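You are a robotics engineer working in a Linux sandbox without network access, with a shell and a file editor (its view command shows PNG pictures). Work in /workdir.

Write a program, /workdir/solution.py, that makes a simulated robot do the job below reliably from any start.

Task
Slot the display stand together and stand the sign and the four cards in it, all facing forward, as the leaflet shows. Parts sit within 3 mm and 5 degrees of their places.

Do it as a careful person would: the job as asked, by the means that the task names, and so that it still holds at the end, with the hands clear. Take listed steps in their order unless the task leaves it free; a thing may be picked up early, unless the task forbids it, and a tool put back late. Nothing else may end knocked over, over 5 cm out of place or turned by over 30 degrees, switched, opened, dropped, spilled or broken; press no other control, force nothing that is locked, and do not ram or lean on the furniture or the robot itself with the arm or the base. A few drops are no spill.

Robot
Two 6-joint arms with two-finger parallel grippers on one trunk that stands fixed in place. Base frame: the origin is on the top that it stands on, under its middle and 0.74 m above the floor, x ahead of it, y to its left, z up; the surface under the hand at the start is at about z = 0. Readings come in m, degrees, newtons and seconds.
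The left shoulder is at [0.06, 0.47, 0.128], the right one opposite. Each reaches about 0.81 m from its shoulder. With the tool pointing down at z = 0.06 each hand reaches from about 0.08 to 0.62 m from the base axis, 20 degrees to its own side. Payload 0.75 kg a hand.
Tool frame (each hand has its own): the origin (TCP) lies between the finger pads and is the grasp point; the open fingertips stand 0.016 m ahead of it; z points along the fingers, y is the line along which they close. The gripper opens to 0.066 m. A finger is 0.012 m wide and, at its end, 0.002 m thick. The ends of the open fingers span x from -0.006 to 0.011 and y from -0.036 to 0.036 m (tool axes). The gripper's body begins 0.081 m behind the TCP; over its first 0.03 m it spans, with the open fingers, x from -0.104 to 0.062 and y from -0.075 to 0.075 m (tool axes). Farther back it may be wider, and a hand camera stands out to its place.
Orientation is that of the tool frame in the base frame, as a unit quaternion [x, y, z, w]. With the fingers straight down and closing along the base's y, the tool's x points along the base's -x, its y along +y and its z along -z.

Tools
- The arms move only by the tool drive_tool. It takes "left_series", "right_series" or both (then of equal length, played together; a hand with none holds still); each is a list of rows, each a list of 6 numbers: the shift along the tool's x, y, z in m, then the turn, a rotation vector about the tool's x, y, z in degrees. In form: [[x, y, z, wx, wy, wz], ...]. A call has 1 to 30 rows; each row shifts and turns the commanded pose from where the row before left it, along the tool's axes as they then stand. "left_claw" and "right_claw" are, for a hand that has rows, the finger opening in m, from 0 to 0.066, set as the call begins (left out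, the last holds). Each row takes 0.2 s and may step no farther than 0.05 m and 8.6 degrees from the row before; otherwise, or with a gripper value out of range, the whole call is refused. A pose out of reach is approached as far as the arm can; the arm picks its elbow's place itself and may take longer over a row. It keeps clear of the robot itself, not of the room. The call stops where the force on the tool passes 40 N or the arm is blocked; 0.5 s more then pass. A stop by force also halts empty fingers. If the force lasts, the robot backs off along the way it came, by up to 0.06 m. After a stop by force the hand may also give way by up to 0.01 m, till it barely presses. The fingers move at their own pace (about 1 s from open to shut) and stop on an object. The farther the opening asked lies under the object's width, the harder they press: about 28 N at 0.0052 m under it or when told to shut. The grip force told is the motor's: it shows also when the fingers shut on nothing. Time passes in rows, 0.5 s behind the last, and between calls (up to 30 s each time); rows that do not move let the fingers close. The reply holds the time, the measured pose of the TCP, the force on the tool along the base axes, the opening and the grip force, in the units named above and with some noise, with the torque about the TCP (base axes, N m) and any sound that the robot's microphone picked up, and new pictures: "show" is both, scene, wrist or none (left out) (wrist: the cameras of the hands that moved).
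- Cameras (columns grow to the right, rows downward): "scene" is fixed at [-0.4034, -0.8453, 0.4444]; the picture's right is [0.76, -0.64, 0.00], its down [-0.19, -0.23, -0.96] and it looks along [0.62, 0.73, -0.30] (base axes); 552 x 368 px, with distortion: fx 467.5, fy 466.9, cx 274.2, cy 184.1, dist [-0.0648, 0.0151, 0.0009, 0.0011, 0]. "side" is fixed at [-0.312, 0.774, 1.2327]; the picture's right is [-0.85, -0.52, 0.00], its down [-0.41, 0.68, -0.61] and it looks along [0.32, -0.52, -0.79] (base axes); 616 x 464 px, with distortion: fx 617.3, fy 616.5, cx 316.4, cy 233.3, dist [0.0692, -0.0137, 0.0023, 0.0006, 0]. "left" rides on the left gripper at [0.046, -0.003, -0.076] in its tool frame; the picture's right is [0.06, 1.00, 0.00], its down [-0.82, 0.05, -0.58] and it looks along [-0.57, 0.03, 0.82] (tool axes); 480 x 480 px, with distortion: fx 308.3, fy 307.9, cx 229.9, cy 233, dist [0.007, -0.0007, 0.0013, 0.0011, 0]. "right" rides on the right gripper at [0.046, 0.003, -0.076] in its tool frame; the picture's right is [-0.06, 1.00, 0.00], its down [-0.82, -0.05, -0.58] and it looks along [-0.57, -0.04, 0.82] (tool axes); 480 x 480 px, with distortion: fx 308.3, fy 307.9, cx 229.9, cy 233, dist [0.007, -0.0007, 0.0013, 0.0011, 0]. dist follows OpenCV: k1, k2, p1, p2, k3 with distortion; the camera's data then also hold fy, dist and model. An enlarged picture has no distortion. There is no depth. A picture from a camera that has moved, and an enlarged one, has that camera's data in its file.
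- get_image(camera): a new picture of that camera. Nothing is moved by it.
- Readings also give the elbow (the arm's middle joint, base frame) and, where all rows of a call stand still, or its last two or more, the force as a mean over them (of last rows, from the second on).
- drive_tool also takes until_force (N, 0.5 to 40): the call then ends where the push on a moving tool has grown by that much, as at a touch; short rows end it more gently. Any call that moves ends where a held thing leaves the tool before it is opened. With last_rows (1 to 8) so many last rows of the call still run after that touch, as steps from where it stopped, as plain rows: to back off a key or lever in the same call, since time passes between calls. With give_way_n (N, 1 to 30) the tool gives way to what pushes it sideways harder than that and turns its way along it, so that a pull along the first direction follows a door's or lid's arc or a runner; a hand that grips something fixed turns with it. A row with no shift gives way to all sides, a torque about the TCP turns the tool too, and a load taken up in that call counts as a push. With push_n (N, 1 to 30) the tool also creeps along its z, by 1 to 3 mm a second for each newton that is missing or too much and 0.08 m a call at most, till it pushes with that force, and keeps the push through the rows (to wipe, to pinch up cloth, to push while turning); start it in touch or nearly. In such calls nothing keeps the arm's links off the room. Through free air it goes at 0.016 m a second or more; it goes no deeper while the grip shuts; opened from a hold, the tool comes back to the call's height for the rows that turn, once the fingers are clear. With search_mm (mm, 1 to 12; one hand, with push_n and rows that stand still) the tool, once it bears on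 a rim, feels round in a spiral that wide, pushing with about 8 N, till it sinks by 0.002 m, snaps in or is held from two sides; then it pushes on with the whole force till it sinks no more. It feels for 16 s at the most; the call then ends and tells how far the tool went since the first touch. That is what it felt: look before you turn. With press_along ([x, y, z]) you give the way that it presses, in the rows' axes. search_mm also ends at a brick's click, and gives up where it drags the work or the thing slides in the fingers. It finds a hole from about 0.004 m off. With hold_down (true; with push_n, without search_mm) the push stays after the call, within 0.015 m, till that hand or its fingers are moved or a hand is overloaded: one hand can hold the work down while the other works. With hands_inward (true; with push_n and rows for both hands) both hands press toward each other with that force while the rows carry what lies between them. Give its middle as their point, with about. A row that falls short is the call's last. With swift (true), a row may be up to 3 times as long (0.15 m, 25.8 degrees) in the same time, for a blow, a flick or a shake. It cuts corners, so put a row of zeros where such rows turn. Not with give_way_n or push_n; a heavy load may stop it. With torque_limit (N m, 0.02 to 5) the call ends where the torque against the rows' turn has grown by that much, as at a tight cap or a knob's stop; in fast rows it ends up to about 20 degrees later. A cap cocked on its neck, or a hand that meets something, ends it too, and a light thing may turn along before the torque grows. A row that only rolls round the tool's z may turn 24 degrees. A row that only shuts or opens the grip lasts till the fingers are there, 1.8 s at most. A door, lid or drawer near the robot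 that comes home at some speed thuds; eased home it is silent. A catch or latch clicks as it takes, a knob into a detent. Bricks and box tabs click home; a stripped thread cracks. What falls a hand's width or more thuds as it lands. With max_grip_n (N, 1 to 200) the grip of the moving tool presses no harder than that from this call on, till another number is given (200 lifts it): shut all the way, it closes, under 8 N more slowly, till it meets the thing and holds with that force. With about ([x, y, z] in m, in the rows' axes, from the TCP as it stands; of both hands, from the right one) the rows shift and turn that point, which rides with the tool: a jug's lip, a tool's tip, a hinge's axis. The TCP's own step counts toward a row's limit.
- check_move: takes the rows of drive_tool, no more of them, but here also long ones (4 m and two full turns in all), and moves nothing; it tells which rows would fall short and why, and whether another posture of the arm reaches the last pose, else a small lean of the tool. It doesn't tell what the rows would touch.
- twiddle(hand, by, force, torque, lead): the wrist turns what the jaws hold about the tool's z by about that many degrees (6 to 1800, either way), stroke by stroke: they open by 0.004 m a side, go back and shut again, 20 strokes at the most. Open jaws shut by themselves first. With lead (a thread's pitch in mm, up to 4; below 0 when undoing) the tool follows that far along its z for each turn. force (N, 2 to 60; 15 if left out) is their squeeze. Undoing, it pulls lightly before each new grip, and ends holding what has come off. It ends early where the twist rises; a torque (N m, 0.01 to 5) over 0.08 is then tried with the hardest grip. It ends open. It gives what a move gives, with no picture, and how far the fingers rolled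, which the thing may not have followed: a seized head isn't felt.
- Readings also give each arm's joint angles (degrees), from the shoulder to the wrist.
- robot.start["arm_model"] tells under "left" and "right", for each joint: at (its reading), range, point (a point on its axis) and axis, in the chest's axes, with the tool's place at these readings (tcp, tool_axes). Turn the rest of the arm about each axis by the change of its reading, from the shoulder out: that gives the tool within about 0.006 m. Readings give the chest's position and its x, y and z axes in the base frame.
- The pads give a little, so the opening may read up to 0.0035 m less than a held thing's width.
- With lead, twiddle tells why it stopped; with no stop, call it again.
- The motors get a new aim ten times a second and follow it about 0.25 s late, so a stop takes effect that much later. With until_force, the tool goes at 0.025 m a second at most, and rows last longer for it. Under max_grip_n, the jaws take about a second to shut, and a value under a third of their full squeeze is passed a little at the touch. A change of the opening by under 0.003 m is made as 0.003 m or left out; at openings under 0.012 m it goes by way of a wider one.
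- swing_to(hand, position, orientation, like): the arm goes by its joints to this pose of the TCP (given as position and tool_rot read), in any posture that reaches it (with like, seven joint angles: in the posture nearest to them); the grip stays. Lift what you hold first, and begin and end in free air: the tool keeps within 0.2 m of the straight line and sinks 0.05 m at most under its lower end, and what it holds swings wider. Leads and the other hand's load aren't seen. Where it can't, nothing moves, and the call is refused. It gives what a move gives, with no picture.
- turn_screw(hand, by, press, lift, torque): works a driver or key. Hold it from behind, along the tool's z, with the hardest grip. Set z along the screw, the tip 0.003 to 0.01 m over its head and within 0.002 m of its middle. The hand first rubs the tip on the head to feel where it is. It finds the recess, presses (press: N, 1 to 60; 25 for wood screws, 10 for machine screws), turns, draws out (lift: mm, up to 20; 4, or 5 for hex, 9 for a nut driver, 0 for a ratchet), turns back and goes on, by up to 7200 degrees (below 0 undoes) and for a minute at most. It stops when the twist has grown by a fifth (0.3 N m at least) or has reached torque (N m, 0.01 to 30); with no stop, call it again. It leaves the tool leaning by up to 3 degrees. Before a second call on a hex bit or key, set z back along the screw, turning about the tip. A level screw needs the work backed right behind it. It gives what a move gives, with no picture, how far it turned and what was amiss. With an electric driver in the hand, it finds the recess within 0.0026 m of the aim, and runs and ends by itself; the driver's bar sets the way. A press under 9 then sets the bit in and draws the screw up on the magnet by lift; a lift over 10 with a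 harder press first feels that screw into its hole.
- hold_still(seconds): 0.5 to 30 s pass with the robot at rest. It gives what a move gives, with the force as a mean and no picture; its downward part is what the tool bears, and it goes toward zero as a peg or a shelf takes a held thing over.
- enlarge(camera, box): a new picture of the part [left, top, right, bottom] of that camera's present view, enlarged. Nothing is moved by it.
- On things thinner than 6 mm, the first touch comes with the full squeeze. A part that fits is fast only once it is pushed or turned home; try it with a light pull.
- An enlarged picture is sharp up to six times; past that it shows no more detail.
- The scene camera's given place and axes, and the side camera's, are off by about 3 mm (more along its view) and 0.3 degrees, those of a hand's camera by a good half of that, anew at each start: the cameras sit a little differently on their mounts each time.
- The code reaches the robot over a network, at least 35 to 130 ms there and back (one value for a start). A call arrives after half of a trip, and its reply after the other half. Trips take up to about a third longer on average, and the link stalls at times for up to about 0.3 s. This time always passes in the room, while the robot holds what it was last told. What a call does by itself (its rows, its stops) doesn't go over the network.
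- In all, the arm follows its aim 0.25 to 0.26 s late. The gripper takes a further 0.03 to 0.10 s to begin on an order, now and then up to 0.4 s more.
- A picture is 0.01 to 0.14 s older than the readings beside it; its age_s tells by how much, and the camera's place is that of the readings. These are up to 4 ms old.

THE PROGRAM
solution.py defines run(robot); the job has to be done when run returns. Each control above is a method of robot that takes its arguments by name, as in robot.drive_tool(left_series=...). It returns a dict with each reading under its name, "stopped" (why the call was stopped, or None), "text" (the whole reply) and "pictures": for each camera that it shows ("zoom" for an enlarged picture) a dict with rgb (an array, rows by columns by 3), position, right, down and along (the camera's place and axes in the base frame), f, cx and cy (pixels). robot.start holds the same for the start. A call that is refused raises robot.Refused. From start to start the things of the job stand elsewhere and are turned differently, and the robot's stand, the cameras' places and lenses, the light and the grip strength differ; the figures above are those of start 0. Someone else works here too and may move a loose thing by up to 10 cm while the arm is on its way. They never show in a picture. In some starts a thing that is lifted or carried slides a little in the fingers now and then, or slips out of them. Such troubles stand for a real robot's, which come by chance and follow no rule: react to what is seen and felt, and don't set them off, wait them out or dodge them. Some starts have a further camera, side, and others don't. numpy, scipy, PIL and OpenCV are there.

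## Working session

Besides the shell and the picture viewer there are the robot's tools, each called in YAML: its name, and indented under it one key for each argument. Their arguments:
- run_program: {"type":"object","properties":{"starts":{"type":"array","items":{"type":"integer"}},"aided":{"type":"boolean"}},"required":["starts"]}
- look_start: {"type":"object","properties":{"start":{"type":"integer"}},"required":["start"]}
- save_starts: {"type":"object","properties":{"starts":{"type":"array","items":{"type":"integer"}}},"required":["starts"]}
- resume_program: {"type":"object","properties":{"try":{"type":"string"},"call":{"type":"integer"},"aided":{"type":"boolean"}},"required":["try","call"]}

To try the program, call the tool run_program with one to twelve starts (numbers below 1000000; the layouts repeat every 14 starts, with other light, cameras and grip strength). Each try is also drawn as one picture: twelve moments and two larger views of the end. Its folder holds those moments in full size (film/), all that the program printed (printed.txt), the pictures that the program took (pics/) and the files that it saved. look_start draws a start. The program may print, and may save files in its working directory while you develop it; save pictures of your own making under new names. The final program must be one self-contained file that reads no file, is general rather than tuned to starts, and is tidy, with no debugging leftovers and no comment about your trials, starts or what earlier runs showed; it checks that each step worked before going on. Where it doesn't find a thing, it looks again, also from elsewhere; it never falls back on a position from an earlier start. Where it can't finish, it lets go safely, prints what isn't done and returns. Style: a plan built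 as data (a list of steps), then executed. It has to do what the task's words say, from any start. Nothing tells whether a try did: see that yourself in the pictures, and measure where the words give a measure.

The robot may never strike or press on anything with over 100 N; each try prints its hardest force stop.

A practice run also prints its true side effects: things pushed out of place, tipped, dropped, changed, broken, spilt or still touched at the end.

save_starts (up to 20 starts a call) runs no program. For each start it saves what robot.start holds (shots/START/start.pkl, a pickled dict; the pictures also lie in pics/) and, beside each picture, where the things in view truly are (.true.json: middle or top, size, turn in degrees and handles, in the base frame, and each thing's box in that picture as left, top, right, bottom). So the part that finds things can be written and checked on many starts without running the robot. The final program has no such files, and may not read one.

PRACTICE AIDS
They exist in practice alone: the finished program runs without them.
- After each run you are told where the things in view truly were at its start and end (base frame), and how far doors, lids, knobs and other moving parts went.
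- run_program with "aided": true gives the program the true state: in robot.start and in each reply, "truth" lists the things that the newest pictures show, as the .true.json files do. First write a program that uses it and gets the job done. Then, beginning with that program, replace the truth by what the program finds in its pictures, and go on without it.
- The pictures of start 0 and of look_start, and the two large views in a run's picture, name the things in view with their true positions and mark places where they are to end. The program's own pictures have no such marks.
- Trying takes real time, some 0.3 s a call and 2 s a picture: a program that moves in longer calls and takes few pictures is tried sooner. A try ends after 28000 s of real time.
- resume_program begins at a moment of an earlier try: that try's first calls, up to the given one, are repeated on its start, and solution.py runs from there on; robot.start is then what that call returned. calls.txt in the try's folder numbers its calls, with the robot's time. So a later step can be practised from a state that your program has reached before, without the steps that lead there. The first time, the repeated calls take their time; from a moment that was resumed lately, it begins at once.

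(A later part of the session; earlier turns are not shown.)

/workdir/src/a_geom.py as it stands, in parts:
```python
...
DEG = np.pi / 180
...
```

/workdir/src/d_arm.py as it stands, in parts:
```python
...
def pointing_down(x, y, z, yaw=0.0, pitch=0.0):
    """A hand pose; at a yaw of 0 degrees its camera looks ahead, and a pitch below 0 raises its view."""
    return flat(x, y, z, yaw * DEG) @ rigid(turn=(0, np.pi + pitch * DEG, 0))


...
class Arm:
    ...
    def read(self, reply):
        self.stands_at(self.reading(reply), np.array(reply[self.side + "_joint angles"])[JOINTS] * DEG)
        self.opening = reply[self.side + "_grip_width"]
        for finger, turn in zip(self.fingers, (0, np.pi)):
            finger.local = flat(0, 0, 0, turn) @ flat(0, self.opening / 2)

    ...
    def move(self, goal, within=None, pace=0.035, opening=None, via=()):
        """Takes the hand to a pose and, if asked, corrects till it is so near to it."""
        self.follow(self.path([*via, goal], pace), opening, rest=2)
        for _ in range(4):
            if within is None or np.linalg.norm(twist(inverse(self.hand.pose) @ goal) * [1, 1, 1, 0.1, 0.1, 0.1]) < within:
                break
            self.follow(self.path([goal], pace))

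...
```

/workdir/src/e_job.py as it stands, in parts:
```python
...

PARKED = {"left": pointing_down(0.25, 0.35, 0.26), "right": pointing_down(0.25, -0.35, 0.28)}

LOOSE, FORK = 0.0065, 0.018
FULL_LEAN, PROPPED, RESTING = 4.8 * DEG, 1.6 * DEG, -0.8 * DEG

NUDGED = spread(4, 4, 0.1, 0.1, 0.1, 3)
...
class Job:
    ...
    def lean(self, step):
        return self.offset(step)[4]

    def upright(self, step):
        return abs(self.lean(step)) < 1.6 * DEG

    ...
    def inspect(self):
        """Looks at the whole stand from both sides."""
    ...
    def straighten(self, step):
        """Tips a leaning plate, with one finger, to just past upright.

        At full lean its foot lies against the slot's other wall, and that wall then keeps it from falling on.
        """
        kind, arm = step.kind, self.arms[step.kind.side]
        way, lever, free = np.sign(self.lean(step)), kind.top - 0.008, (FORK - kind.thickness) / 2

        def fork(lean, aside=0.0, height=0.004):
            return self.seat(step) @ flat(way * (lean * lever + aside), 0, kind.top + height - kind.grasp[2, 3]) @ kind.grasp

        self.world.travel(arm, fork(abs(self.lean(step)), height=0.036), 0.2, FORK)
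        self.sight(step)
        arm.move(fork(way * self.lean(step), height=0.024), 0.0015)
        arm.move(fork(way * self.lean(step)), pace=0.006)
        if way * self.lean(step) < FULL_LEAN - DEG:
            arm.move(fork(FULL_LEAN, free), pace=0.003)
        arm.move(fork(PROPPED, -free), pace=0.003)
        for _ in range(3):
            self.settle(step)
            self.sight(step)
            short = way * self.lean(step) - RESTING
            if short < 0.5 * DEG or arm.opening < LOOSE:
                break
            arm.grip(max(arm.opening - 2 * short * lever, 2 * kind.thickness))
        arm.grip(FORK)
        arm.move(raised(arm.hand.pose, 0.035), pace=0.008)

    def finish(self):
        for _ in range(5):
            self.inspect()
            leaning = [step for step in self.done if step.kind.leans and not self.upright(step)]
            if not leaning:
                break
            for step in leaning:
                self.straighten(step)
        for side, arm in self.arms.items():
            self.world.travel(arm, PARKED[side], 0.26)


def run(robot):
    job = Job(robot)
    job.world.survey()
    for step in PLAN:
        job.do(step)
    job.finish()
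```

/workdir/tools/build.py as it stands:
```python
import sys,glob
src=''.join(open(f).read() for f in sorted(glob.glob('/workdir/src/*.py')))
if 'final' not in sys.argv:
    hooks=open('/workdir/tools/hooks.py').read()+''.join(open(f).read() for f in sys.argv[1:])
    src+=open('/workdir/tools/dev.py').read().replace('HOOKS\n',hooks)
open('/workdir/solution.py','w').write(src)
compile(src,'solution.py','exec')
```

```bash
cd /workdir; awk '/^\[523\]/{f=1} /^\[536\]/{f=0} f' runs/018_start29/log.txt | cut -c1-170; awk '/^\[549\]/{f=1} /^\[566\]/{f=0} f' runs/018_start29/log.txt | cut -c1-170; sed -n '523,535p' runs/018_start29/calls.txt
```

```text
[523] look118 OK 0.3s z2=5 plin:46/13 chee:61/36 ledg:70/45 *ledg:73/92 *sign:80/198 mv [-0.1, -0.2, -0.1, 0.1, 4.1, 0.1]
[523]   offset [-0.3, -0.1, -0.1, 0.1, 4.1, 0.1]
[523] NOTE sign toppled [-0.3, -0.1, -0.1, 0.1, 4.1, 0.1] ([0.203, -0.006, 0.158], 4)
[523] ===== straighten sign
[524]   move right [204.1, -8.9, 255.3] err [-0.1, -0.6, 1.0, -0.0, 0.1, 0.2]
[526] look119 OK 0.3s z2=3 plin:35/13 chee:67/31 ledg:50/16 ledg:68/43 *ledg:72/84 *sign:79/202 mv [0.1, -0.0, -0.0, -0.0, -0.1, 0.1]
[526]   offset [-0.0, -0.2, -0.1, 0.1, 4.0, 0.2]
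[527]   move right [204.0, -8.7, 243.3] err [0.7, -0.9, 0.0, 0.0, -0.1, 0.1]
[528]   move right [204.1, -8.7, 223.3] err [-0.8, -0.1, -1.4, -0.2, -0.1, -0.1]
[529]   move right [191.3, -8.1, 223.2] err [0.3, -0.1, 0.4, -0.0, -0.2, 0.2]
[531] look120 OK 0.3s z2=16 chee:46/36 ledg:47/28 ledg:66/54 *ledg:60/99 *sign:63/183 mv [0.9, 0.6, -0.8, 0.4, -3.7, 1.7]
[531]   offset [0.4, 0.7, -0.6, 0.3, -3.6, 1.5]
[532]   grip 0.018 0.0184 0.1
[533]   move right [190.9, -8.7, 257.9] err [-0.1, 1.3, 0.5, 0.1, 0.1, -0.1]
[535] look121 OK 0.3s z2=7 plin:17/15 chee:71/37 ledg:58/31 ledg:56/44 *ledg:76/93 *sign:70/202 mv [0.3, -0.1, 0.0, 0.0, -5.0, -0.1]
[535]   offset [0.3, 0.0, -0.1, 0.1, -5.0, 0.1]
[535] NOTE sign after [0.3, 0.0, -0.1, 0.1, -5.0, 0.1] ([0.194, -0.006, 0.158], 5)
[537]   move right [42.9, -216.6, 200.0] err [0.6, 2.8, 0.8, 0.3, 0.3, -0.1]
[538] look122 OK 0.4s z2=2 plin:75/157 chee:66/63 chee:69/49 ledg:71/155 ledg:80/80 ledg:63/59 *sign:74/156 mv [-0.6, 0.2, -0.1, -0.0, -0.1, -0.2]
[538] look123 OK 0.4s z2=2 plin:75/158 chee:66/63 chee:70/48 ledg:72/155 ledg:80/79 ledg:62/58 *purp:67/96 mv [-0.1, 0.1, 0.2, 0.0, -0.0, 0.0]
[538] look124 OK 0.4s z2=2 plin:75/158 chee:65/63 chee:70/48 ledg:72/156 ledg:80/79 ledg:63/58 *yell:63/88 mv [0.0, 0.2, 0.2, 0.1, -0.0, -0.0]
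[538] look125 OK 0.4s z2=0 plin:75/158 chee:65/64 chee:69/49 ledg:72/156 ledg:80/78 ledg:63/58 *gree:71/97 mv [-0.1, 0.0, 0.0, 0.0, 0.0, -0.0]
[538] look126 OK 0.4s z2=1 plin:75/158 chee:64/65 chee:69/49 ledg:73/155 ledg:80/78 ledg:63/57 *pink:63/95 mv [0.1, 0.0, 0.1, -0.0, -0.1, 0.0]
[538]   leans {'sign': -5.1, 'purple card': 0.4, 'yellow card': 0.4, 'green card': -0.0, 'pink card': -0.3}
[539]   move right [185.0, -7.8, 255.2] err [-1.2, 0.8, -1.2, 0.1, -0.3, 0.1]
[541] look127 OK 0.3s z2=4 plin:43/13 chee:71/37 ledg:63/37 ledg:65/43 *ledg:78/114 *sign:72/199 mv [0.7, -0.2, 0.0, 0.1, 0.1, 0.3]
[541]   offset [0.6, -0.0, -0.3, 0.1, -5.0, 0.2]
[544]   move right [185.2, -7.7, 243.2] err [-1.0, -0.7, -0.6, -0.0, -0.0, 0.0]
[545]   move right [185.3, -7.7, 223.2] err [0.2, -2.9, -1.3, -0.0, -0.0, -0.0]
[546]   move right [185.9, -7.8, 223.2] err [0.3, -2.2, -1.2, -0.0, -0.0, -0.0]
[547]   move right [188.1, -8.5, 259.3] err [0.3, 1.6, 1.7, 0.1, 0.1, -0.2]
[549] look128 OK 0.3s z2=7 chee:66/37 ledg:71/41 ledg:62/48 *ledg:73/97 *sign:74/205 mv [0.5, 0.0, -0.4, 0.1, -4.9, 0.2]
[549]   offset [0.5, 0.0, -0.4, 0.1, -4.9, 0.2]
[549] NOTE sign toppled [0.5, 0.0, -0.4, 0.1, -4.9, 0.2] ([0.194, -0.006, 0.158], 5)
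[549] ===== straighten sign
[550]   move right [186.3, -7.9, 255.2] err [0.5, -0.9, 0.7, 0.0, 0.1, -0.1]
[552] look129 OK 0.3s z2=4 plin:26/15 chee:68/36 ledg:70/34 ledg:71/48 *ledg:77/98 *sign:73/199 mv [0.0, -0.1, 0.0, 0.0, 0.0, 0.0]
[552]   offset [0.7, -0.2, -0.5, 0.2, -4.9, 0.2]
[554]   move right [186.1, -7.9, 243.2] err [-0.2, 0.5, 0.7, -0.1, 0.1, 0.0]
[555]   move right [186.2, -7.9, 223.2] err [-0.9, 0.2, -0.4, 0.0, -0.0, 0.2]
[556]   move right [200.7, -8.6, 223.3] err [0.2, 0.3, -1.2, 0.1, 0.1, 0.3]
[558] look130 OK 0.3s z2=3 plin:27/13 chee:69/31 ledg:70/51 *ledg:81/87 *sign:72/193 mv [0.8, -0.4, -0.5, 0.1, -2.7, 0.1]
[558]   offset [0.3, -0.2, -0.1, 0.1, -2.8, 0.1]
[559]   grip 0.004047844373451497 0.0046 0.1
[561] look131 OK 0.3s z2=3 plin:27/14 chee:72/38 ledg:60/9 ledg:68/55 *ledg:77/91 *sign:72/164 mv [0.1, 0.7, 0.1, 0.1, 0.5, 0.4]
[561]   offset [-0.1, 0.7, 0.3, 0.1, 0.4, 0.3]
[562]   grip 0.018 0.0177 0.0
[563]   move right [200.8, -8.6, 259.4] err [-0.3, 0.6, -0.4, -0.0, -0.1, 0.3]
[565] look132 OK 0.3s z2=1 plin:26/14 chee:70/38 ledg:64/22 ledg:69/41 *ledg:74/90 *sign:81/204 mv [-0.3, 0.1, 0.2, 0.1, 1.3, 0.0]
[565]   offset [-0.1, -0.0, 0.0, 0.1, 1.3, 0.0]
[565] NOTE sign after [-0.1, -0.0, 0.0, 0.1, 1.3, 0.0] ([0.2, -0.006, 0.158], 1)
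[567]   move right [42.9, -216.7, 200.0] err [-0.5, 4.2, 0.7, 0.1, 0.4, -0.2]
[568] look133 OK 0.4s z2=2 plin:75/155 chee:67/64 chee:64/51 ledg:72/155 ledg:82/79 ledg:66/59 *sign:79/162 mv [-0.6, 0.1, -0.2, 0.0, -0.2, -0.1]
[568] look134 OK 0.4s z2=2 plin:75/155 chee:67/62 chee:63/52 ledg:73/153 ledg:82/80 ledg:67/59 *purp:68/96 mv [0.0, 0.1, 0.2, -0.0, -0.1, 0.1]
[568] look135 OK 0.4s z2=1 plin:74/156 chee:67/61 chee:64/52 ledg:74/152 ledg:83/80 ledg:68/59 *yell:61/87 mv [0.0, 0.0, 0.1, 0.0, -0.1, 0.0]
[568] look136 OK 0.4s z2=0 plin:75/156 chee:67/61 chee:64/51 ledg:74/152 ledg:82/81 ledg:68/57 *gree:70/97 mv [-0.1, 0.1, 0.0, -0.0, 0.0, 0.0]
[568] look137 OK 0.4s z2=1 plin:75/156 chee:66/61 chee:64/52 ledg:74/151 ledg:82/81 ledg:68/57 *pink:62/95 mv [-0.1, -0.0, 0.1, -0.0, 0.0, -0.0]
[568]   leans {'sign': 1.2, 'purple card': 0.4, 'yellow card': 0.4, 'green card': -0.0, 'pink card': -0.3}
[569]   move right [111.3, 36.7, 178.0] err [1.7, -0.7, 3.2, -0.2, 0.3, 0.0]
[571] look138 OK 0.4s z2=2 plin:60/69 chee:60/18 chee:67/68 *ledg:75/168 ledg:80/110 ledg:81/20 *gree:87/166 mv [0.4, 0.0, 0.1, -0.0, -0.1, 0.1]
[571]   offset [0.0, -0.5, -0.0, -0.0, -0.1, -0.1]
[572]   move right [111.4, 36.6, 166.0] err [0.3, -0.5, 0.2, -0.2, 0.2, 0.1]
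[573]   move right [111.3, 36.6, 146.0] err [0.7, -3.2, 0.2, 0.3, 0.3, 0.2]
[574]   move right [125.1, 35.9, 146.0] err [-0.9, 1.6, 0.4, 0.4, -0.5, 0.2]
[575]   move right [123.6, 37.0, 180.8] err [-1.4, -1.4, -6.8, -0.0, -1.1, -0.1]
[577] look139 OK 0.5s z2=4 plin:64/63 chee:62/15 chee:64/62 *ledg:75/164 ledg:78/102 ledg:88/57 *gree:86/151 mv [-0.0, -0.8, -0.0, -0.1, 3.7, -0.1]
[577]   offset [-0.0, -0.8, -0.0, -0.1, 3.7, -0.1]
[577] NOTE green card toppled [-0.0, -0.8, -0.0, -0.1, 3.7, -0.1] ([0.116, 0.038, 0.089], 4)
[577] ===== straighten green card
[578]   move right [117.6, 36.4, 178.0] err [2.1, -1.3, 3.6, -0.1, 0.4, -0.1]
[580] look140 OK 0.4s z2=4 plin:63/65 chee:53/15 chee:59/69 *ledg:72/167 ledg:79/114 ledg:84/27 *gree:86/165 mv [-0.2, 0.1, 0.1, -0.1, -0.0, 0.1]
[580]   offset [-0.2, -0.7, 0.1, -0.2, 3.7, -0.0]
[581]   move right [117.7, 36.6, 166.0] err [0.6, -0.9, -0.5, -0.0, 0.2, -0.2]
[582]   move right [117.7, 36.5, 146.0] err [2.0, -1.1, -0.8, 0.0, -0.0, -0.1]
[583]   move right [127.5, 36.1, 146.0] err [-1.5, 0.3, 0.2, 0.1, 0.2, -0.0]
[584]   move right [106.1, 37.1, 146.0] err [-1.3, -0.6, -2.7, 0.2, 0.0, -0.0]
[586] look141 OK 0.4s z2=4 plin:64/68 chee:64/16 chee:68/58 *ledg:77/164 ledg:83/112 ledg:74/10 *gree:86/142 mv [-0.6, -0.4, 0.0, 0.1, 1.8, -0.0]
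[586]   offset [-0.6, -0.4, 0.0, 0.1, 1.8, -0.0]
[587]   grip 0.009526278964548262 0.0087 0.0
[589] look142 OK 0.4s z2=3 plin:62/72 chee:67/17 chee:72/70 *ledg:79/175 ledg:84/113 ledg:68/10 *gree:88/142 mv [-0.2, -0.5, 0.1, -0.1, -1.7, 0.0]
[589]   offset [-0.2, -0.6, 0.1, -0.1, -1.7, 0.0]
[590]   grip 0.018 0.0179 0.0
[591]   move right [106.3, 37.2, 184.3] err [0.4, 0.2, -0.5, -0.1, -0.3, 0.0]
[593] look143 OK 0.3s z2=3 plin:61/69 chee:64/16 chee:68/69 *ledg:73/164 ledg:80/104 ledg:74/19 *gree:87/164 mv [0.0, -0.7, 0.0, -0.1, -1.8, -0.0]
[593]   offset [0.0, -0.7, 0.0, -0.0, -1.8, -0.1]
[593] NOTE green card after [0.0, -0.7, 0.0, -0.0, -1.8, -0.1] ([0.112, 0.038, 0.09], 1)
[595]   move right [42.8, -215.9, 200.0] err [0.7, 2.6, 2.4, 0.6, 0.7, -0.1]
[596] look144 OK 0.5s z2=3 plin:74/157 chee:67/63 chee:65/52 ledg:76/154 ledg:79/81 ledg:68/60 *sign:69/164 mv [-0.5, -0.5, -0.0, -0.0, 0.8, -0.4]
[596] look145 OK 0.4s z2=1 plin:74/157 chee:67/62 chee:65/51 ledg:76/153 ledg:79/79 ledg:68/60 *purp:64/92 mv [-0.1, 0.1, 0.0, 0.0, 2.2, 0.1]
[596] look146 OK 0.4s z2=1 plin:74/157 chee:66/61 chee:65/51 ledg:76/153 ledg:79/80 ledg:67/60 *yell:56/87 mv [0.0, 0.1, 0.1, 0.0, -0.2, 0.2]
[596] look147 OK 0.4s z2=0 plin:74/157 chee:66/61 chee:65/51 ledg:76/153 ledg:79/80 ledg:68/60 *gree:75/97 mv [-0.2, 0.1, 0.0, -0.0, 0.1, 0.0]
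[596] look148 OK 0.4s z2=1 plin:74/157 chee:66/61 chee:65/50 ledg:76/154 ledg:79/80 ledg:68/60 *pink:63/95 mv [-0.1, -0.0, 0.1, 0.0, 0.0, 0.1]
[596]   leans {'sign': 2.0, 'purple card': 2.6, 'yellow card': 0.2, 'green card': -1.7, 'pink card': -0.3}
[597]   move right [106.8, -45.0, 178.3] err [0.5, -0.9, 0.8, -0.1, -0.1, -0.1]
[599] look149 OK 0.3s z2=4 plin:42/22 chee:68/53 *ledg:79/144 ledg:81/64 ledg:71/15 *pink:79/161 mv [0.6, -0.2, -0.6, -0.0, -0.0, -0.1]
[599]   offset [0.3, -0.4, 0.1, -0.0, -0.3, -0.4]
[600]   move right [107.2, -45.1, 166.3] err [-0.7, -0.7, 0.2, 0.1, 0.4, 0.2]
[601]   move right [107.1, -45.2, 146.3] err [1.9, -0.2, -0.4, -0.1, -0.0, 0.4]
[602]   move right [93.8, -44.6, 146.3] err [-2.3, -3.7, -1.7, 0.2, -0.5, -0.0]
[603]   move right [97.5, -43.0, 183.5] err [-0.9, 2.9, -2.4, -0.1, -0.3, -0.0]
[605] look150 OK 0.3s z2=7 plin:43/26 chee:68/43 chee:80/11 *ledg:78/157 ledg:86/71 *pink:89/145 mv [0.4, -0.2, 0.2, 0.0, -5.0, -0.0]
[605]   offset [0.4, -0.3, 0.1, 0.0, -5.0, -0.1]
[605] NOTE pink card toppled [0.4, -0.3, 0.1, 0.0, -5.0, -0.1] ([0.106, -0.044, 0.089], 5)
[605] ===== straighten pink card
[606]   move right [99.2, -44.6, 178.3] err [1.6, 1.6, -1.2, 0.0, -0.0, 0.1]
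[608] look151 OK 0.3s z2=1 plin:45/28 chee:68/58 chee:79/10 *ledg:81/158 ledg:86/70 ledg:76/9 *pink:89/160 mv [0.2, -0.3, -0.1, -0.0, -0.1, -0.1]
[608]   offset [0.6, -0.5, 0.2, -0.0, -5.1, -0.1]
[609]   move right [99.1, -44.8, 166.3] err [0.9, 0.8, -0.0, 0.0, -0.1, 0.0]
[610]   move right [99.0, -44.8, 146.3] err [0.2, -1.5, -0.4, 0.1, 0.0, -0.2]
[611]   move right [112.9, -45.5, 146.2] err [0.1, -0.5, 2.0, 0.1, 0.2, -0.1]
[613] look152 OK 0.4s z2=3 plin:51/33 chee:66/81 chee:74/13 *ledg:79/153 ledg:74/69 ledg:74/10 *pink:86/139 mv [0.2, 0.1, 0.2, 0.1, -2.1, -0.0]
[613]   offset [0.2, -0.0, 0.1, 0.1, -2.2, 0.0]
[614]   grip 0.007607959759218205 0.0072 0.1
[616] look153 OK 0.3s z2=1 plin:53/27 chee:69/79 *ledg:76/144 ledg:76/64 ledg:81/9 *pink:85/127 mv [0.2, -0.4, 0.1, -0.1, 1.1, -0.0]
[616]   offset [0.1, -0.3, 0.2, -0.1, 1.1, -0.0]
[617]   grip 0.018 0.0182 0.1
[618]   move right [113.4, -44.3, 179.3] err [1.2, 0.9, -2.5, -0.0, -0.3, -0.3]
[620] look154 OK 0.5s z2=2 plin:37/25 chee:67/56 chee:73/17 *ledg:76/142 ledg:79/62 ledg:77/44 *pink:80/154 mv [0.1, -0.2, 0.2, 0.0, 1.1, -0.1]
[620]   offset [0.1, -0.2, 0.2, 0.1, 1.1, -0.1]
[620] NOTE pink card after [0.1, -0.2, 0.2, 0.1, 1.1, -0.1] ([0.111, -0.044, 0.09], 1)
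[622]   move right [43.2, -215.9, 200.0] err [-0.1, 2.3, -1.2, 0.2, 0.2, -0.3]
[623] look155 OK 0.5s z2=2 plin:76/158 chee:69/64 chee:66/49 ledg:74/155 ledg:78/76 ledg:68/60 *sign:79/158 mv [-0.4, 0.1, 0.1, 0.1, 0.4, 0.1]
[623] look156 OK 0.3s z2=1 plin:75/158 chee:69/64 chee:66/48 ledg:74/154 ledg:79/77 ledg:68/60 *purp:69/89 mv [0.0, -0.0, 0.1, -0.0, 0.2, 0.1]
[623] look157 OK 0.3s z2=1 plin:75/158 chee:69/64 chee:66/48 ledg:74/154 ledg:79/77 ledg:69/59 *yell:59/87 mv [0.1, 0.3, -0.0, 0.0, 0.0, 0.0]
[623] look158 OK 0.3s z2=0 plin:75/158 chee:69/64 chee:66/48 ledg:74/154 ledg:80/77 ledg:69/59 *gree:71/96 mv [0.0, -0.0, 0.0, -0.0, -0.2, -0.1]
[623] look159 OK 0.3s z2=2 plin:75/158 chee:69/64 chee:66/48 ledg:74/154 ledg:80/77 ledg:69/59 *pink:60/94 mv [-0.2, 0.1, 0.2, -0.0, 0.2, 0.1]
[623]   leans {'sign': 2.4, 'purple card': 2.7, 'yellow card': 0.2, 'green card': -1.9, 'pink card': 1.3}
[624]   move right [110.0, -45.1, 178.2] err [2.0, 0.4, 1.2, -0.2, -0.1, 0.0]
[626] look160 OK 0.3s z2=2 plin:46/24 chee:68/57 *ledg:75/148 ledg:79/64 ledg:72/16 *pink:81/160 mv [0.5, -0.1, -0.2, -0.0, -0.1, 0.1]
[626]   offset [0.0, -0.1, 0.1, 0.0, 1.2, -0.0]
[627]   move right [110.3, -45.3, 166.2] err [0.4, 0.9, 0.4, -0.1, 0.0, -0.0]
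[628]   move right [110.2, -45.4, 146.2] err [-1.0, -1.4, 1.2, -0.1, 0.1, -0.1]
[629]   move right [117.5, -45.7, 146.2] err [-1.3, -0.0, -1.3, -0.2, -0.3, 0.0]
[630]   move right [117.6, -44.8, 182.8] err [-1.6, 1.5, -1.6, 0.2, -0.5, -0.3]
[632] look161 OK 0.4s z2=1 plin:43/26 chee:66/49 chee:82/14 *ledg:77/138 ledg:76/61 ledg:91/47 *pink:80/149 mv [-0.0, -0.2, 0.1, -0.0, 2.2, -0.0]
[632]   offset [-0.1, -0.2, 0.2, -0.0, 2.2, -0.0]
[632] NOTE pink card toppled [-0.1, -0.2, 0.2, -0.0, 2.2, -0.0] ([0.112, -0.044, 0.089], 2)
[632] ===== straighten pink card
[633]   move right [111.7, -45.3, 178.2] err [-0.9, -1.3, 0.4, 0.5, 0.2, 0.2]
[635] look162 OK 0.3s z2=2 plin:40/24 chee:68/51 chee:79/14 *ledg:78/147 ledg:78/60 ledg:72/25 *pink:81/152 mv [0.2, -0.3, -0.1, -0.0, 0.0, -0.1]
[635]   offset [-0.0, -0.3, 0.2, 0.0, 2.2, -0.0]
[638]   move right [111.7, -45.5, 166.2] err [-0.1, 1.0, 1.0, -0.0, 0.1, 0.1]
[639]   move right [111.6, -45.6, 146.2] err [1.4, -0.9, 0.6, -0.0, 0.1, -0.3]
[640]   move right [123.9, -46.2, 146.2] err [0.0, -1.8, -0.6, -0.1, -0.2, -0.3]
[641]   move right [102.5, -45.2, 146.3] err [1.5, -1.1, -2.0, -0.1, -0.1, 0.2]
[643] look163 OK 0.3s z2=4 plin:51/34 chee:68/70 chee:93/9 *ledg:81/161 ledg:79/70 *pink:81/139 mv [-0.4, -0.4, 0.0, 0.0, 1.9, -0.0]
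[643]   offset [-0.4, -0.4, 0.1, 0.1, 1.9, -0.0]
[644]   grip 0.009419712825423643 0.0089 0.0
[646] look164 OK 0.3s z2=2 plin:48/33 chee:69/71 *ledg:84/155 ledg:80/76 *pink:81/144 mv [-0.6, 0.3, 0.2, 0.3, -1.2, 0.1]
[646]   offset [-0.5, 0.1, -0.0, 0.3, -1.1, 0.1]
[647]   grip 0.018 0.0181 0.1
[648]   move right [103.2, -47.9, 183.1] err [-0.5, 0.4, 0.1, 0.0, -0.2, 0.0]
[650] look165 OK 0.4s z2=1 plin:43/28 chee:64/55 chee:83/21 *ledg:81/157 ledg:83/64 ledg:61/13 *pink:84/158 mv [-0.1, -0.3, 0.1, 0.1, -1.3, 0.1]
[650]   offset [-0.1, -0.3, 0.1, 0.1, -1.3, 0.1]
[650] NOTE pink card after [-0.1, -0.3, 0.1, 0.1, -1.3, 0.1] ([0.109, -0.044, 0.09], 1)
[652]   move right [43.2, -215.9, 200.0] err [1.2, 0.8, 0.2, 0.2, 0.7, -0.2]
[653] look166 OK 0.5s z2=2 plin:76/157 chee:64/66 chee:67/47 ledg:74/157 ledg:79/78 ledg:67/58 *sign:79/159 mv [-0.4, 0.2, 0.0, 0.1, 1.0, 0.1]
[653] look167 OK 0.4s z2=2 plin:76/156 chee:64/66 chee:66/48 ledg:74/156 ledg:78/78 ledg:65/58 *purp:71/92 mv [-0.4, 0.3, 0.1, -0.0, 0.3, -0.2]
[653] look168 OK 0.4s z2=3 plin:76/156 chee:65/64 chee:68/49 ledg:75/156 ledg:78/78 ledg:67/59 *yell:64/90 mv [-0.3, 0.3, 0.1, 0.1, 3.3, -0.1]
[653] look169 OK 0.4s z2=0 plin:76/156 chee:65/64 chee:68/49 ledg:75/156 ledg:79/78 ledg:67/59 *gree:69/94 mv [0.0, -0.0, 0.0, -0.0, -0.1, 0.1]
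[653] look170 OK 0.4s z2=1 plin:76/156 chee:65/64 chee:68/49 ledg:74/157 ledg:79/79 ledg:67/59 *pink:63/93 mv [-0.1, 0.0, 0.1, -0.0, 0.0, -0.0]
[653]   leans {'sign': 3.3, 'purple card': 3.0, 'yellow card': 3.5, 'green card': -2.1, 'pink card': -1.3}
[654]   move right [159.4, 34.9, 208.1] err [-0.5, -0.2, -9.1, 0.1, -0.9, -0.1]
[656] look171 OK 0.3s z2=3 plin:49/24 chee:73/63 ledg:77/41 ledg:73/95 *ledg:75/97 *purp:83/156 mv [0.1, 0.3, -0.3, 0.1, 0.2, 0.1]
[656]   offset [0.0, -0.3, 0.6, 0.0, 3.1, -0.1]
< truncated lines 166-472 >
...0, -0.4, 0.5, -0.7, 4.0, 0.1] ([0.161, 0.036, 0.119], 5)
[666] ===== straighten purple card
[667]   move right [161.0, 34.5, 208.1] err [0.6, 1.6, 3.4, -0.1, 0.4, -0.1]
[669] look173 OK 0.4s z2=15 plin:62/20 chee:77/53 ledg:76/44 ledg:75/85 *ledg:75/100 *purp:84/162 mv [-0.1, -0.0, 0.1, 0.7, 1.1, -0.1]
[669]   offset [-0.1, -0.4, 0.6, -0.1, 5.1, -0.2]
[674]   move right [162.9, 34.4, 196.1] err [-1.6, -0.9, -2.3, 0.1, -0.3, -0.1]
[675]   move right [163.0, 34.3, 176.1] err [-1.5, -0.5, 1.7, -0.2, -0.0, -0.2]
[676]   move right [149.2, 34.9, 176.1] err [-0.4, -0.3, 2.7, -0.2, 0.1, -0.3]
[678] look174 OK 0.3s z2=2 plin:51/23 chee:75/56 ledg:70/53 ledg:83/97 *ledg:76/105 *purp:87/141 mv [-0.5, -0.2, 0.8, -0.1, 1.2, -0.1]
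[678]   offset [-0.4, -0.3, 0.8, -0.1, 1.2, -0.1]
[679]   grip 0.01146881354910229 0.0112 0.1
[681] look175 OK 0.3s z2=3 plin:55/22 chee:70/66 ledg:69/55 ledg:83/106 *ledg:76/108 *purp:87/141 mv [0.0, -0.4, 0.2, -0.1, -1.4, -0.1]
[681]   offset [0.1, -0.4, 0.2, -0.1, -1.4, -0.1]
[682]   grip 0.018 0.0182 0.0
[683]   move right [149.2, 35.6, 209.2] err [0.8, 0.7, -2.3, 0.1, -0.1, 0.3]
[685] look176 OK 0.3s z2=1 plin:47/22 chee:78/62 ledg:66/47 ledg:83/97 *ledg:76/100 *purp:83/159 mv [-0.1, -0.3, 0.1, -0.0, -1.3, -0.0]
[685]   offset [-0.1, -0.3, 0.1, -0.1, -1.3, -0.1]
[685] NOTE purple card after [-0.1, -0.3, 0.1, -0.1, -1.3, -0.1] ([0.156, 0.036, 0.12], 2)
[687]   move right [43.2, -216.1, 200.0] err [0.8, 2.8, 1.9, 0.7, 0.7, -0.3]
[688] look177 OK 0.5s z2=1 plin:76/156 chee:64/61 chee:67/53 ledg:74/153 ledg:79/76 ledg:67/65 *sign:68/167 mv [-0.1, -0.0, 0.0, 0.0, 0.3, -0.0]
[688] look178 OK 0.4s z2=1 plin:76/156 chee:64/61 chee:66/54 ledg:75/155 ledg:78/78 ledg:68/64 *purp:68/94 mv [0.0, -0.1, 0.0, -0.0, 0.0, -0.1]
[688] look179 OK 0.4s z2=1 plin:75/157 chee:65/59 chee:66/54 ledg:75/155 ledg:79/77 ledg:68/64 *yell:68/83 mv [-0.2, -0.0, 0.1, 0.1, 0.5, 0.1]
[688] look180 OK 0.4s z2=0 plin:75/157 chee:65/59 chee:66/53 ledg:75/154 ledg:79/77 ledg:68/63 *gree:71/96 mv [0.0, 0.0, 0.0, -0.0, -0.3, -0.0]
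[688] look181 OK 0.4s z2=1 plin:75/158 chee:65/59 chee:66/53 ledg:75/154 ledg:79/77 ledg:68/63 *pink:62/93 mv [-0.0, -0.0, 0.2, -0.0, -0.0, 0.0]
[688]   leans {'sign': 3.5, 'purple card': -1.2, 'yellow card': 4.0, 'green card': -2.3, 'pink card': -1.4}
[689]   move right [157.6, -47.3, 208.3] err [2.0, -2.6, 4.4, 0.2, 0.5, 0.4]
[691] look182 OK 0.3s z2=3 chee:71/27 chee:74/14 ledg:75/62 *ledg:77/75 ledg:76/58 *yell:78/119 mv [-0.2, -0.1, -0.2, -0.2, 0.3, -0.2]
[691]   offset [-0.1, 1.4, 0.1, 0.5, 4.3, 0.0]
[694]   move right [157.9, -47.2, 196.3] err [0.0, 0.4, -0.0, -0.2, -0.1, -0.2]
[695]   move right [158.0, -47.3, 176.3] err [0.0, -0.4, -2.1, 0.1, -0.2, -0.3]
[696]   move right [137.0, -46.3, 176.2] err [-0.1, -0.1, -3.5, 0.3, -0.2, -0.3]
[697]   move right [137.0, -47.1, 214.6] err [0.2, 0.7, -1.7, 0.1, 0.2, 0.3]
[699] look183 OK 0.3s z2=6 chee:74/19 ledg:68/61 *ledg:77/95 ledg:85/62 *yell:88/118 mv [0.7, 0.3, -0.1, -0.0, -5.0, -0.0]
[699]   offset [0.5, 0.3, 0.0, -0.0, -5.0, -0.1]
[699] NOTE yellow card toppled [0.5, 0.3, 0.0, -0.0, -5.0, -0.1] ([0.15, -0.045, 0.119], 5)
[699] ===== straighten yellow card
[700]   move right [142.2, -46.7, 208.2] err [-0.1, 1.8, 0.8, -0.2, 0.0, -0.5]
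[702] look184 OK 0.3s z2=1 plin:9/10 chee:75/21 chee:79/9 *ledg:63/64 ledg:83/62 ledg:86/60 *yell:88/131 mv [0.2, -0.1, -0.0, -0.0, -0.1, -0.0]
[702]   offset [0.6, 0.3, 0.1, 0.0, -5.0, -0.1]
[705]   move right [142.2, -46.7, 196.2] err [-0.1, 0.1, -0.7, -0.1, -0.4, -0.1]
[706]   move right [142.3, -46.7, 176.2] err [-0.8, -0.5, 0.4, -0.0, 0.1, 0.4]
[707]   move right [156.1, -47.3, 176.3] err [-0.9, 0.4, -0.8, 0.4, -0.1, 0.3]
[709] look185 OK 0.3s z2=3 chee:61/40 chee:68/12 ledg:74/59 *ledg:76/76 ledg:77/60 *yell:90/113 mv [0.2, 0.4, 0.1, -0.0, -2.7, -0.0]
[709]   offset [0.1, 0.5, 0.1, -0.0, -2.7, 0.1]
[710]   grip 0.006458248929827475 0.0067 0.1
[712] look186 OK 0.3s z2=2 chee:64/36 ledg:74/62 *ledg:76/64 ledg:76/60 *yell:81/106 mv [0.3, 0.6, 0.4, 0.2, 1.0, 0.1]
[712]   offset [0.2, 0.5, 0.5, 0.2, 0.9, -0.0]
[713]   grip 0.018 0.0177 0.1
[714]   move right [156.1, -46.4, 212.9] err [-0.1, -0.8, 0.1, -0.1, 0.3, -0.1]
[716] look187 OK 0.3s z2=3 plin:20/9 chee:73/16 chee:71/14 ledg:73/64 *ledg:77/60 ledg:78/55 *yell:76/125 mv [0.0, 0.8, -0.2, 0.5, 1.4, -0.1]
[716]   offset [-0.0, 1.0, -0.1, 0.4, 1.4, -0.1]
[716] NOTE yellow card after [-0.0, 1.0, -0.1, 0.4, 1.4, -0.1] ([0.155, -0.045, 0.12], 1)
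[718]   move right [43.4, -216.2, 200.0] err [-2.1, 1.0, 2.4, 0.2, 0.4, -0.0]
[719] look188 OK 0.6s z2=1 plin:76/158 chee:68/64 chee:72/53 ledg:74/154 ledg:76/82 ledg:70/61 *sign:75/166 mv [-0.7, 0.6, 0.2, 0.1, 0.5, 0.1]
[719] look189 OK 0.5s z2=2 plin:75/158 chee:68/64 chee:72/53 ledg:74/154 ledg:77/82 ledg:69/62 *purp:68/97 mv [0.1, -0.2, -0.0, -0.0, -1.1, -0.2]
[719] look190 OK 0.4s z2=1 plin:75/158 chee:69/64 chee:72/53 ledg:74/154 ledg:77/81 ledg:69/62 *yell:64/88 mv [0.1, 0.0, 0.1, -0.0, 0.0, -0.0]
[719] look191 OK 0.3s z2=0 plin:75/158 chee:67/65 chee:72/53 ledg:74/155 ledg:77/81 ledg:69/62 *gree:72/95 mv [-0.1, 0.1, 0.0, -0.0, -0.2, 0.0]
[719] look192 OK 0.3s z2=1 plin:75/158 chee:67/65 chee:70/55 ledg:74/155 ledg:77/81 ledg:69/62 *pink:64/94 mv [-0.1, 0.0, 0.1, -0.1, -0.0, -0.0]
[719]   leans {'sign': 4.0, 'purple card': -2.3, 'yellow card': 1.4, 'green card': -2.5, 'pink card': -1.5}
[720]   move right [152.9, -47.0, 208.3] err [1.6, -1.5, -0.8, -0.3, 0.1, -0.1]
[722] look193 OK 0.3s z2=2 plin:11/10 chee:76/25 chee:61/10 ledg:70/65 *ledg:80/63 ledg:78/55 *yell:74/132 mv [0.1, 0.2, -0.0, 0.3, 0.0, 0.1]
[722]   offset [0.0, 1.2, -0.2, 0.7, 1.5, -0.0]
[727]   move right [153.1, -46.9, 196.3] err [1.3, -0.4, 2.2, 0.2, 0.2, 0.2]
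[728]   move right [153.2, -47.0, 176.3] err [-0.0, -1.1, 1.9, 0.2, -0.1, 0.3]
[729]   move right [160.2, -47.3, 176.3] err [-1.3, -0.5, 0.4, 0.1, 0.1, -0.0]
[730]   move right [160.7, -46.0, 211.3] err [-1.2, -1.9, -0.9, 0.3, -0.3, 0.6]
[732] look194 OK 0.2s z2=7 plin:39/9 chee:82/11 chee:81/14 ledg:76/63 *ledg:80/58 ledg:76/57 *yell:78/106 mv [-0.3, 1.2, -0.2, 0.8, 3.9, -0.1]
[732]   offset [-0.4, 1.3, -0.1, 0.8, 3.9, -0.1]
[732] NOTE yellow card toppled [-0.4, 1.3, -0.1, 0.8, 3.9, -0.1] ([0.157, -0.045, 0.119], 3)
[732] ===== straighten yellow card
[733]   move right [157.1, -46.9, 208.3] err [-1.1, 1.2, -2.2, -0.2, 0.2, -0.3]
[735] look195 OK 0.3s z2=1 plin:20/10 chee:70/19 chee:66/13 ledg:76/62 *ledg:71/69 ledg:76/54 *yell:81/114 mv [-0.0, 0.0, 0.0, 0.1, 0.1, -0.1]
[735]   offset [-0.5, 1.4, -0.1, 0.8, 4.0, -0.2]
[737]   move right [157.4, -47.1, 196.3] err [0.2, 0.1, 0.1, -0.2, 0.1, -0.2]
[738]   move right [157.5, -47.1, 176.3] err [-0.1, -0.4, 1.3, -0.1, 0.0, 0.1]
[739]   move right [145.5, -46.6, 176.2] err [1.0, -0.2, 1.0, -0.0, -0.1, 0.0]
[741] look196 OK 0.2s z2=3 chee:76/41 ledg:71/57 *ledg:82/87 ledg:81/62 *yell:83/128 mv [-0.3, 0.4, -0.2, 0.2, -0.7, -0.1]
[741]   offset [-0.4, 0.5, -0.1, 0.2, -0.6, -0.1]
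[742]   grip 0.018 0.0177 0.1
[743]   move right [145.3, -47.5, 210.3] err [-0.1, 2.1, 0.8, 0.1, 0.2, 0.1]
[745] look197 OK 0.4s z2=2 plin:8/10 chee:79/22 chee:83/13 ledg:66/62 *ledg:82/85 ledg:82/60 *yell:83/132 mv [-0.2, 0.3, 0.1, -0.0, -0.9, -0.1]
[745]   offset [-0.1, 0.2, -0.0, 0.0, -0.9, -0.0]
[745] NOTE yellow card after [-0.1, 0.2, -0.0, 0.0, -0.9, -0.0] ([0.153, -0.045, 0.12], 1)
[747]   move right [43.2, -215.8, 200.0] err [-1.6, 3.1, -1.2, -0.1, 0.0, -0.4]
[748] look198 OK 0.5s z2=2 plin:75/158 chee:68/70 chee:69/51 ledg:74/154 ledg:78/81 ledg:69/62 *sign:74/162 mv [-0.7, 0.2, 0.1, 0.0, -0.0, 0.0]
[748] look199 OK 0.4s z2=1 plin:75/157 chee:68/70 chee:69/51 ledg:74/154 ledg:78/81 ledg:70/62 *purp:70/96 mv [0.1, 0.1, -0.0, -0.0, -0.1, 0.0]
[748] look200 OK 0.4s z2=1 plin:75/157 chee:68/70 chee:69/51 ledg:74/154 ledg:78/78 ledg:70/62 *yell:63/87 mv [-0.1, 0.2, 0.0, 0.1, -0.0, -0.0]
[748] look201 OK 0.4s z2=0 plin:75/157 chee:68/69 chee:69/51 ledg:74/154 ledg:78/78 ledg:69/62 *gree:73/95 mv [0.0, -0.0, 0.0, -0.0, -0.1, -0.0]
[748] look202 OK 0.4s z2=1 plin:75/157 chee:68/69 chee:69/51 ledg:74/156 ledg:78/78 ledg:69/62 *pink:62/94 mv [-0.0, -0.0, 0.1, -0.0, -0.1, 0.0]
[748]   leans {'sign': 3.9, 'purple card': -2.5, 'yellow card': -0.9, 'green card': -2.7, 'pink card': -1.6}
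[749]   move right [149.2, 35.3, 208.0] err [3.1, 0.1, -6.5, 0.0, -0.5, 0.1]
[751] look203 OK 0.3s z2=2 plin:63/21 chee:76/65 ledg:70/49 *ledg:79/109 ledg:80/98 *purp:87/148 mv [0.4, 0.1, 0.2, -0.1, -0.1, 0.2]
[751]   offset [0.4, -0.5, 0.1, -0.1, -2.6, -0.1]
[756]   move right [149.6, 35.2, 196.1] err [-0.9, -0.1, -1.5, -0.2, -0.2, 0.0]
[757]   move right [149.7, 35.1, 176.1] err [-1.2, -0.1, -2.1, 0.0, -0.1, 0.4]
[758]   move right [144.7, 35.4, 176.0] err [0.5, 1.0, 1.2, 0.2, 0.2, 0.2]
[759]   move right [143.6, 35.2, 209.7] err [-0.9, -0.3, 0.1, -0.0, -0.2, -0.2]
[761] look204 OK 0.3s z2=4 plin:50/24 chee:74/63 ledg:66/49 ledg:78/109 *ledg:77/106 *purp:86/149 mv [0.3, -0.2, 0.1, 0.0, -4.6, 0.0]
[761]   offset [0.3, -0.1, 0.0, 0.0, -4.6, 0.0]
[761] NOTE purple card toppled [0.3, -0.1, 0.0, 0.0, -4.6, 0.0] ([0.153, 0.036, 0.119], 5)
[761] ===== straighten purple card
[762]   move right [146.2, 35.3, 208.0] err [-0.4, 1.7, -0.4, 0.2, 0.3, 0.1]
[764] look205 OK 0.2s z2=1 plin:59/22 chee:73/64 ledg:69/52 *ledg:83/113 ledg:78/97 *purp:86/159 mv [-0.1, 0.1, 0.1, 0.0, 0.0, 0.1]
[764]   offset [0.1, -0.0, 0.1, 0.0, -4.6, 0.1]
[765]   move right [146.3, 35.3, 196.0] err [0.3, -0.8, -0.2, 0.2, 0.3, 0.0]
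[766]   move right [146.4, 35.2, 176.0] err [-1.0, -0.7, -0.5, 0.1, -0.2, 0.0]
[767]   move right [159.5, 34.7, 176.1] err [-1.0, -0.5, -0.4, -0.1, -0.0, -0.3]
[769] look206 OK 0.3s z2=5 plin:55/23 chee:73/62 ledg:74/55 ledg:80/94 *ledg:74/107 *purp:87/140 mv [0.3, -0.2, 0.3, -0.0, -2.3, -0.0]
[769]   offset [0.3, -0.1, 0.3, -0.0, -2.3, 0.0]
[770]   grip 0.007302689562101859 0.0072 0.0
[772] look207 OK 0.3s z2=2 plin:56/24 chee:77/64 ledg:72/54 ledg:81/110 *ledg:75/110 *purp:84/129 mv [0.1, 0.0, 0.5, 0.2, 1.1, -0.0]
[772]   offset [0.1, -0.0, 0.4, 0.1, 1.1, -0.1]
[773]   grip 0.018 0.0182 0.1
[774]   move right [159.9, 35.0, 212.1] err [0.9, -1.3, 0.3, 0.0, -0.0, 0.2]
[776] look208 OK 0.3s z2=1 plin:53/21 chee:74/64 ledg:73/47 ledg:82/102 *ledg:75/105 *purp:82/150 mv [-0.1, 0.1, 0.4, 0.2, 1.3, -0.1]
[776]   offset [-0.1, 0.1, 0.4, 0.2, 1.3, -0.1]
[776] NOTE purple card after [-0.1, 0.1, 0.4, 0.2, 1.3, -0.1] ([0.158, 0.036, 0.12], 1)
[778]   move right [43.3, -216.0, 200.0] err [1.6, 1.8, -0.5, 0.4, 1.0, 0.1]
[779] look209 OK 0.4s z2=2 plin:75/157 chee:68/66 chee:70/50 ledg:74/157 ledg:80/77 ledg:71/60 *sign:71/161 mv [-0.3, 0.1, -0.1, 0.1, 0.9, 0.2]
[779] look210 OK 0.3s z2=2 plin:75/157 chee:68/66 chee:71/49 ledg:74/155 ledg:80/77 ledg:71/60 *purp:70/91 mv [0.2, -0.2, 0.2, -0.1, -0.0, -0.2]
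[779] look211 OK 0.3s z2=1 plin:75/157 chee:67/65 chee:71/49 ledg:74/154 ledg:80/78 ledg:71/60 *yell:63/86 mv [-0.0, 0.1, 0.1, 0.0, -0.0, 0.0]
[779] look212 OK 0.3s z2=0 plin:75/157 chee:67/65 chee:71/49 ledg:74/154 ledg:80/77 ledg:71/60 *gree:73/95 mv [0.1, -0.0, -0.0, -0.0, -0.4, 0.0]
[779] look213 OK 0.3s z2=1 plin:75/158 chee:67/65 chee:71/49 ledg:75/155 ledg:80/77 ledg:71/60 *pink:63/93 mv [-0.0, -0.0, 0.1, -0.0, -0.1, 0.0]
[779]   leans {'sign': 4.8, 'purple card': 1.3, 'yellow card': -0.9, 'green card': -3.1, 'pink card': -1.7}
[780]   move right [206.0, -8.3, 255.3] err [-2.1, 1.4, -1.8, 0.2, -0.7, -0.1]
[782] look214 OK 0.2s z2=5 plin:8/13 chee:68/27 ledg:49/15 ledg:66/48 *ledg:73/84 *sign:80/200 mv [0.8, -0.1, 0.1, 0.1, 0.1, 0.3]
[782]   offset [-0.2, -0.2, -0.1, 0.0, 4.9, 0.1]
[786]   move right [206.1, -8.5, 243.3] err [0.9, -1.1, 0.1, 0.1, 0.0, 0.1]
[787]   move right [206.2, -8.5, 223.3] err [-0.8, -0.6, -3.4, -0.0, -0.5, -0.3]
[788]   move right [211.2, -8.7, 223.3] err [0.4, -1.7, 0.4, -0.0, -0.1, 0.2]
[789]   move right [212.9, -9.1, 257.8] err [-0.0, -0.1, 0.5, -0.0, 0.0, -0.3]
[791] look215 OK 0.3s z2=9 plin:52/13 chee:63/29 ledg:66/10 ledg:62/50 *ledg:68/111 *sign:72/179 mv [0.2, 0.3, -0.0, 0.0, 4.7, 0.4]
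[791]   offset [-0.0, 0.4, 0.1, 0.0, 4.6, 0.3]
[791] NOTE sign toppled [-0.0, 0.4, 0.1, 0.0, 4.6, 0.3] ([0.205, -0.006, 0.158], 5)
[791] ===== straighten sign
[792]   move right [204.9, -8.5, 255.3] err [-0.8, -0.9, -1.0, 0.1, -0.3, 0.1]
[794] look216 OK 0.3s z2=6 plin:51/13 chee:55/25 ledg:67/14 ledg:67/48 *ledg:71/87 *sign:77/201 mv [-0.1, -0.3, -0.0, 0.0, 0.5, -0.1]
[794]   offset [0.0, 0.0, 0.0, -0.0, 5.1, 0.2]
[799]   move right [205.6, -8.7, 243.3] err [0.7, -0.1, 1.2, 0.0, 0.1, -0.0]
[800]   move right [205.7, -8.8, 223.3] err [0.5, -0.1, 0.7, 0.1, 0.2, 0.1]
[801]   move right [190.8, -8.1, 223.2] err [0.7, -1.1, -0.0, 0.2, 0.1, -0.3]
[803] look217 OK 0.3s z2=3 chee:64/32 ledg:71/12 ledg:65/56 *ledg:68/87 *sign:76/202 mv [0.1, 0.1, 0.0, -0.0, 0.5, -0.0]
[803]   offset [0.0, 0.1, -0.0, -0.0, 0.4, -0.1]
[804]   grip 0.013230775765561215 0.0129 0.0
[806] look218 OK 0.3s z2=2 chee:59/37 ledg:66/12 ledg:62/57 *ledg:58/100 *sign:72/203 mv [0.0, 0.0, -0.0, -0.0, -1.0, -0.0]
[806]   offset [0.3, -0.1, -0.2, -0.0, -1.0, -0.0]
[807]   grip 0.018 0.0179 0.0
[808]   move right [191.0, -9.6, 259.5] err [-1.1, 0.4, 0.9, 0.1, -0.1, -0.2]
[810] look219 OK 0.2s z2=4 plin:27/14 chee:73/38 ledg:81/31 ledg:69/49 *ledg:78/79 *sign:78/206 mv [-0.4, -0.5, -0.4, 0.0, -0.2, -0.2]
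[810]   offset [-0.3, -0.4, -0.3, -0.0, -0.2, 0.0]
[810] NOTE sign after [-0.3, -0.4, -0.3, -0.0, -0.2, 0.0] ([0.198, -0.006, 0.158], 1)
[812]   move right [42.5, -216.5, 200.0] err [1.4, 1.8, 1.2, 0.1, 0.5, 0.0]
[813] look220 OK 0.5s z2=3 plin:76/156 chee:69/66 chee:69/48 ledg:74/155 ledg:79/77 ledg:65/58 *sign:78/156 mv [-0.2, 0.2, -0.2, 0.0, -0.4, -0.2]
[813] look221 OK 0.5s z2=1 plin:75/156 chee:68/66 chee:68/49 ledg:75/155 ledg:79/76 ledg:65/59 *purp:69/92 mv [0.1, -0.1, 0.1, -0.1, -0.2, -0.2]
[813] look222 OK 0.5s z2=1 plin:75/156 chee:69/66 chee:68/48 ledg:75/155 ledg:80/76 ledg:65/59 *yell:62/86 mv [0.0, 0.1, -0.0, 0.0, -0.2, -0.0]
[813] look223 OK 0.5s z2=1 plin:75/156 chee:69/66 chee:68/48 ledg:75/155 ledg:80/76 ledg:65/59 *gree:75/95 mv [0.1, 0.0, -0.1, 0.0, -0.4, 0.0]
[813] look224 OK 0.5s z2=0 plin:75/157 chee:69/65 chee:67/48 ledg:75/155 ledg:80/76 ledg:65/59 *pink:63/93 mv [-0.0, 0.0, 0.0, -0.0, -0.1, -0.0]
[813]   leans {'sign': -0.5, 'purple card': 1.1, 'yellow card': -1.1, 'green card': -3.5, 'pink card': -1.8}
[813] left errors [-0.26  0.08 -0.24  1.00  1.16 -1.28] mount [ 0.53 -1.50 -0.53  0.01 -0.06 -0.04] bias [-0.02  0.40 -0.53  0.28  0.12 -0.20 -0.31 -0.07 -0.12  0.13  0.3
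[813] right errors [ 0.15  0.09 -0.36 -1.05  0.72  0.78] mount [ 0.39 -0.25  1.02 -0.19  0.25  0.21] bias [-0.05  0.65 -0.82  0.39 -0.05 -0.03 -0.31  0.53 -0.32  0.50 -0.
523 675.5 s enlarge
524 677.2 s drive_tool
525 677.3 s enlarge
526 677.4 s enlarge
527 679.1 s drive_tool
528 681.1 s drive_tool
529 683.4 s drive_tool
530 683.5 s enlarge
531 683.6 s enlarge
532 685.2 s drive_tool
533 687.4 s drive_tool
534 687.5 s enlarge
535 687.6 s enlarge
```

```bash
cd /workdir; python3 - <<'E'
p='src/e_job.py'; s=open(p).read()
s=s.replace("FULL_LEAN, PROPPED, RESTING = 4.8 * DEG, 1.6 * DEG, -0.8 * DEG\n","FULL_LEAN, PROPPED = 4.8 * DEG, 2 * DEG\n")
s=s.replace('''            arm.move(fork(FULL_LEAN, free), pace=0.003)
        arm.move(fork(PROPPED, -free), pace=0.003)
''','''            arm.move(fork(FULL_LEAN, 0.002), pace=0.003, opening=LOOSE)
        arm.move(fork(PROPPED, -free), pace=0.002, opening=FORK)
''')
s=s.replace("short = way * self.lean(step) - RESTING\n            if short < 0.5 * DEG","short = way * self.lean(step)\n            if short < 0.4 * DEG")
s=s.replace("Tips a leaning plate, with one finger, to just past upright.","Tips a leaning plate upright with one finger.")
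a=s.index('    def finish(self):'); b=s.index('def run(robot):')
s=s[:a]+'''    def finish(self):
        for _ in range(16):
            self.inspect()
            leaning = [step for step in self.done if step.kind.leans and not self.upright(step)]
            if not leaning:
                break
            self.straighten(leaning[-1])


'''+s[b:]
s=s.replace("return abs(self.lean(step)) < 1.6 * DEG","return abs(self.lean(step)) * step.kind.top / 2 < 0.0017")
s=s.replace('''PARKED = {"left": pointing_down(0.25, 0.35, 0.26), "right": pointing_down(0.25, -0.35, 0.28)}

''','')
open(p,'w').write(s)
E
python3 tools/build.py
cat > tools/brief.sh <<'E'
#!/bin/bash
for d in /workdir/runs/$1_start*; do echo "## $(basename $d)"; grep -h "===== \|STOPPED\|SOUND\|FAIL\|WIDE\|enter False\|leans\|NOTE" $d/log.txt | python3 -c "
import sys,re
out=[]
for l in sys.stdin:
    n,t=re.match(r'\[(\d+)\]\s*(.*)',l).groups()
    if 'leans' in t: out.append('L'+str(list(eval(t[6:]).values())).replace(' ',''))
    elif 'enter False' in t: out.append('F')
    elif t.startswith('===== straighten'): out.append('S:'+t.split()[2])
    elif t.startswith('====='): out.append(t[6:].replace(' card','').replace(' cheek','C').replace(' ledge','L'))
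    elif 'WIDE' in t and 'FAIL' not in t:
        if int(n)>14: out.append(t.split()[0]+':wide'+(t[t.index('mv')+3:].replace(' ','') if 'mv' in t else ''))
    elif 'FAIL' in t: out.append(t.split()[0]+':FAIL')
    else: out.append('['+n+']'+t[:90].split(';')[0])
print(' '.join(out))
"; tail -8 $d/log.txt | grep -h "Error\|Trouble" | cut -c1-200; done
E
```

```text
(no output)
```

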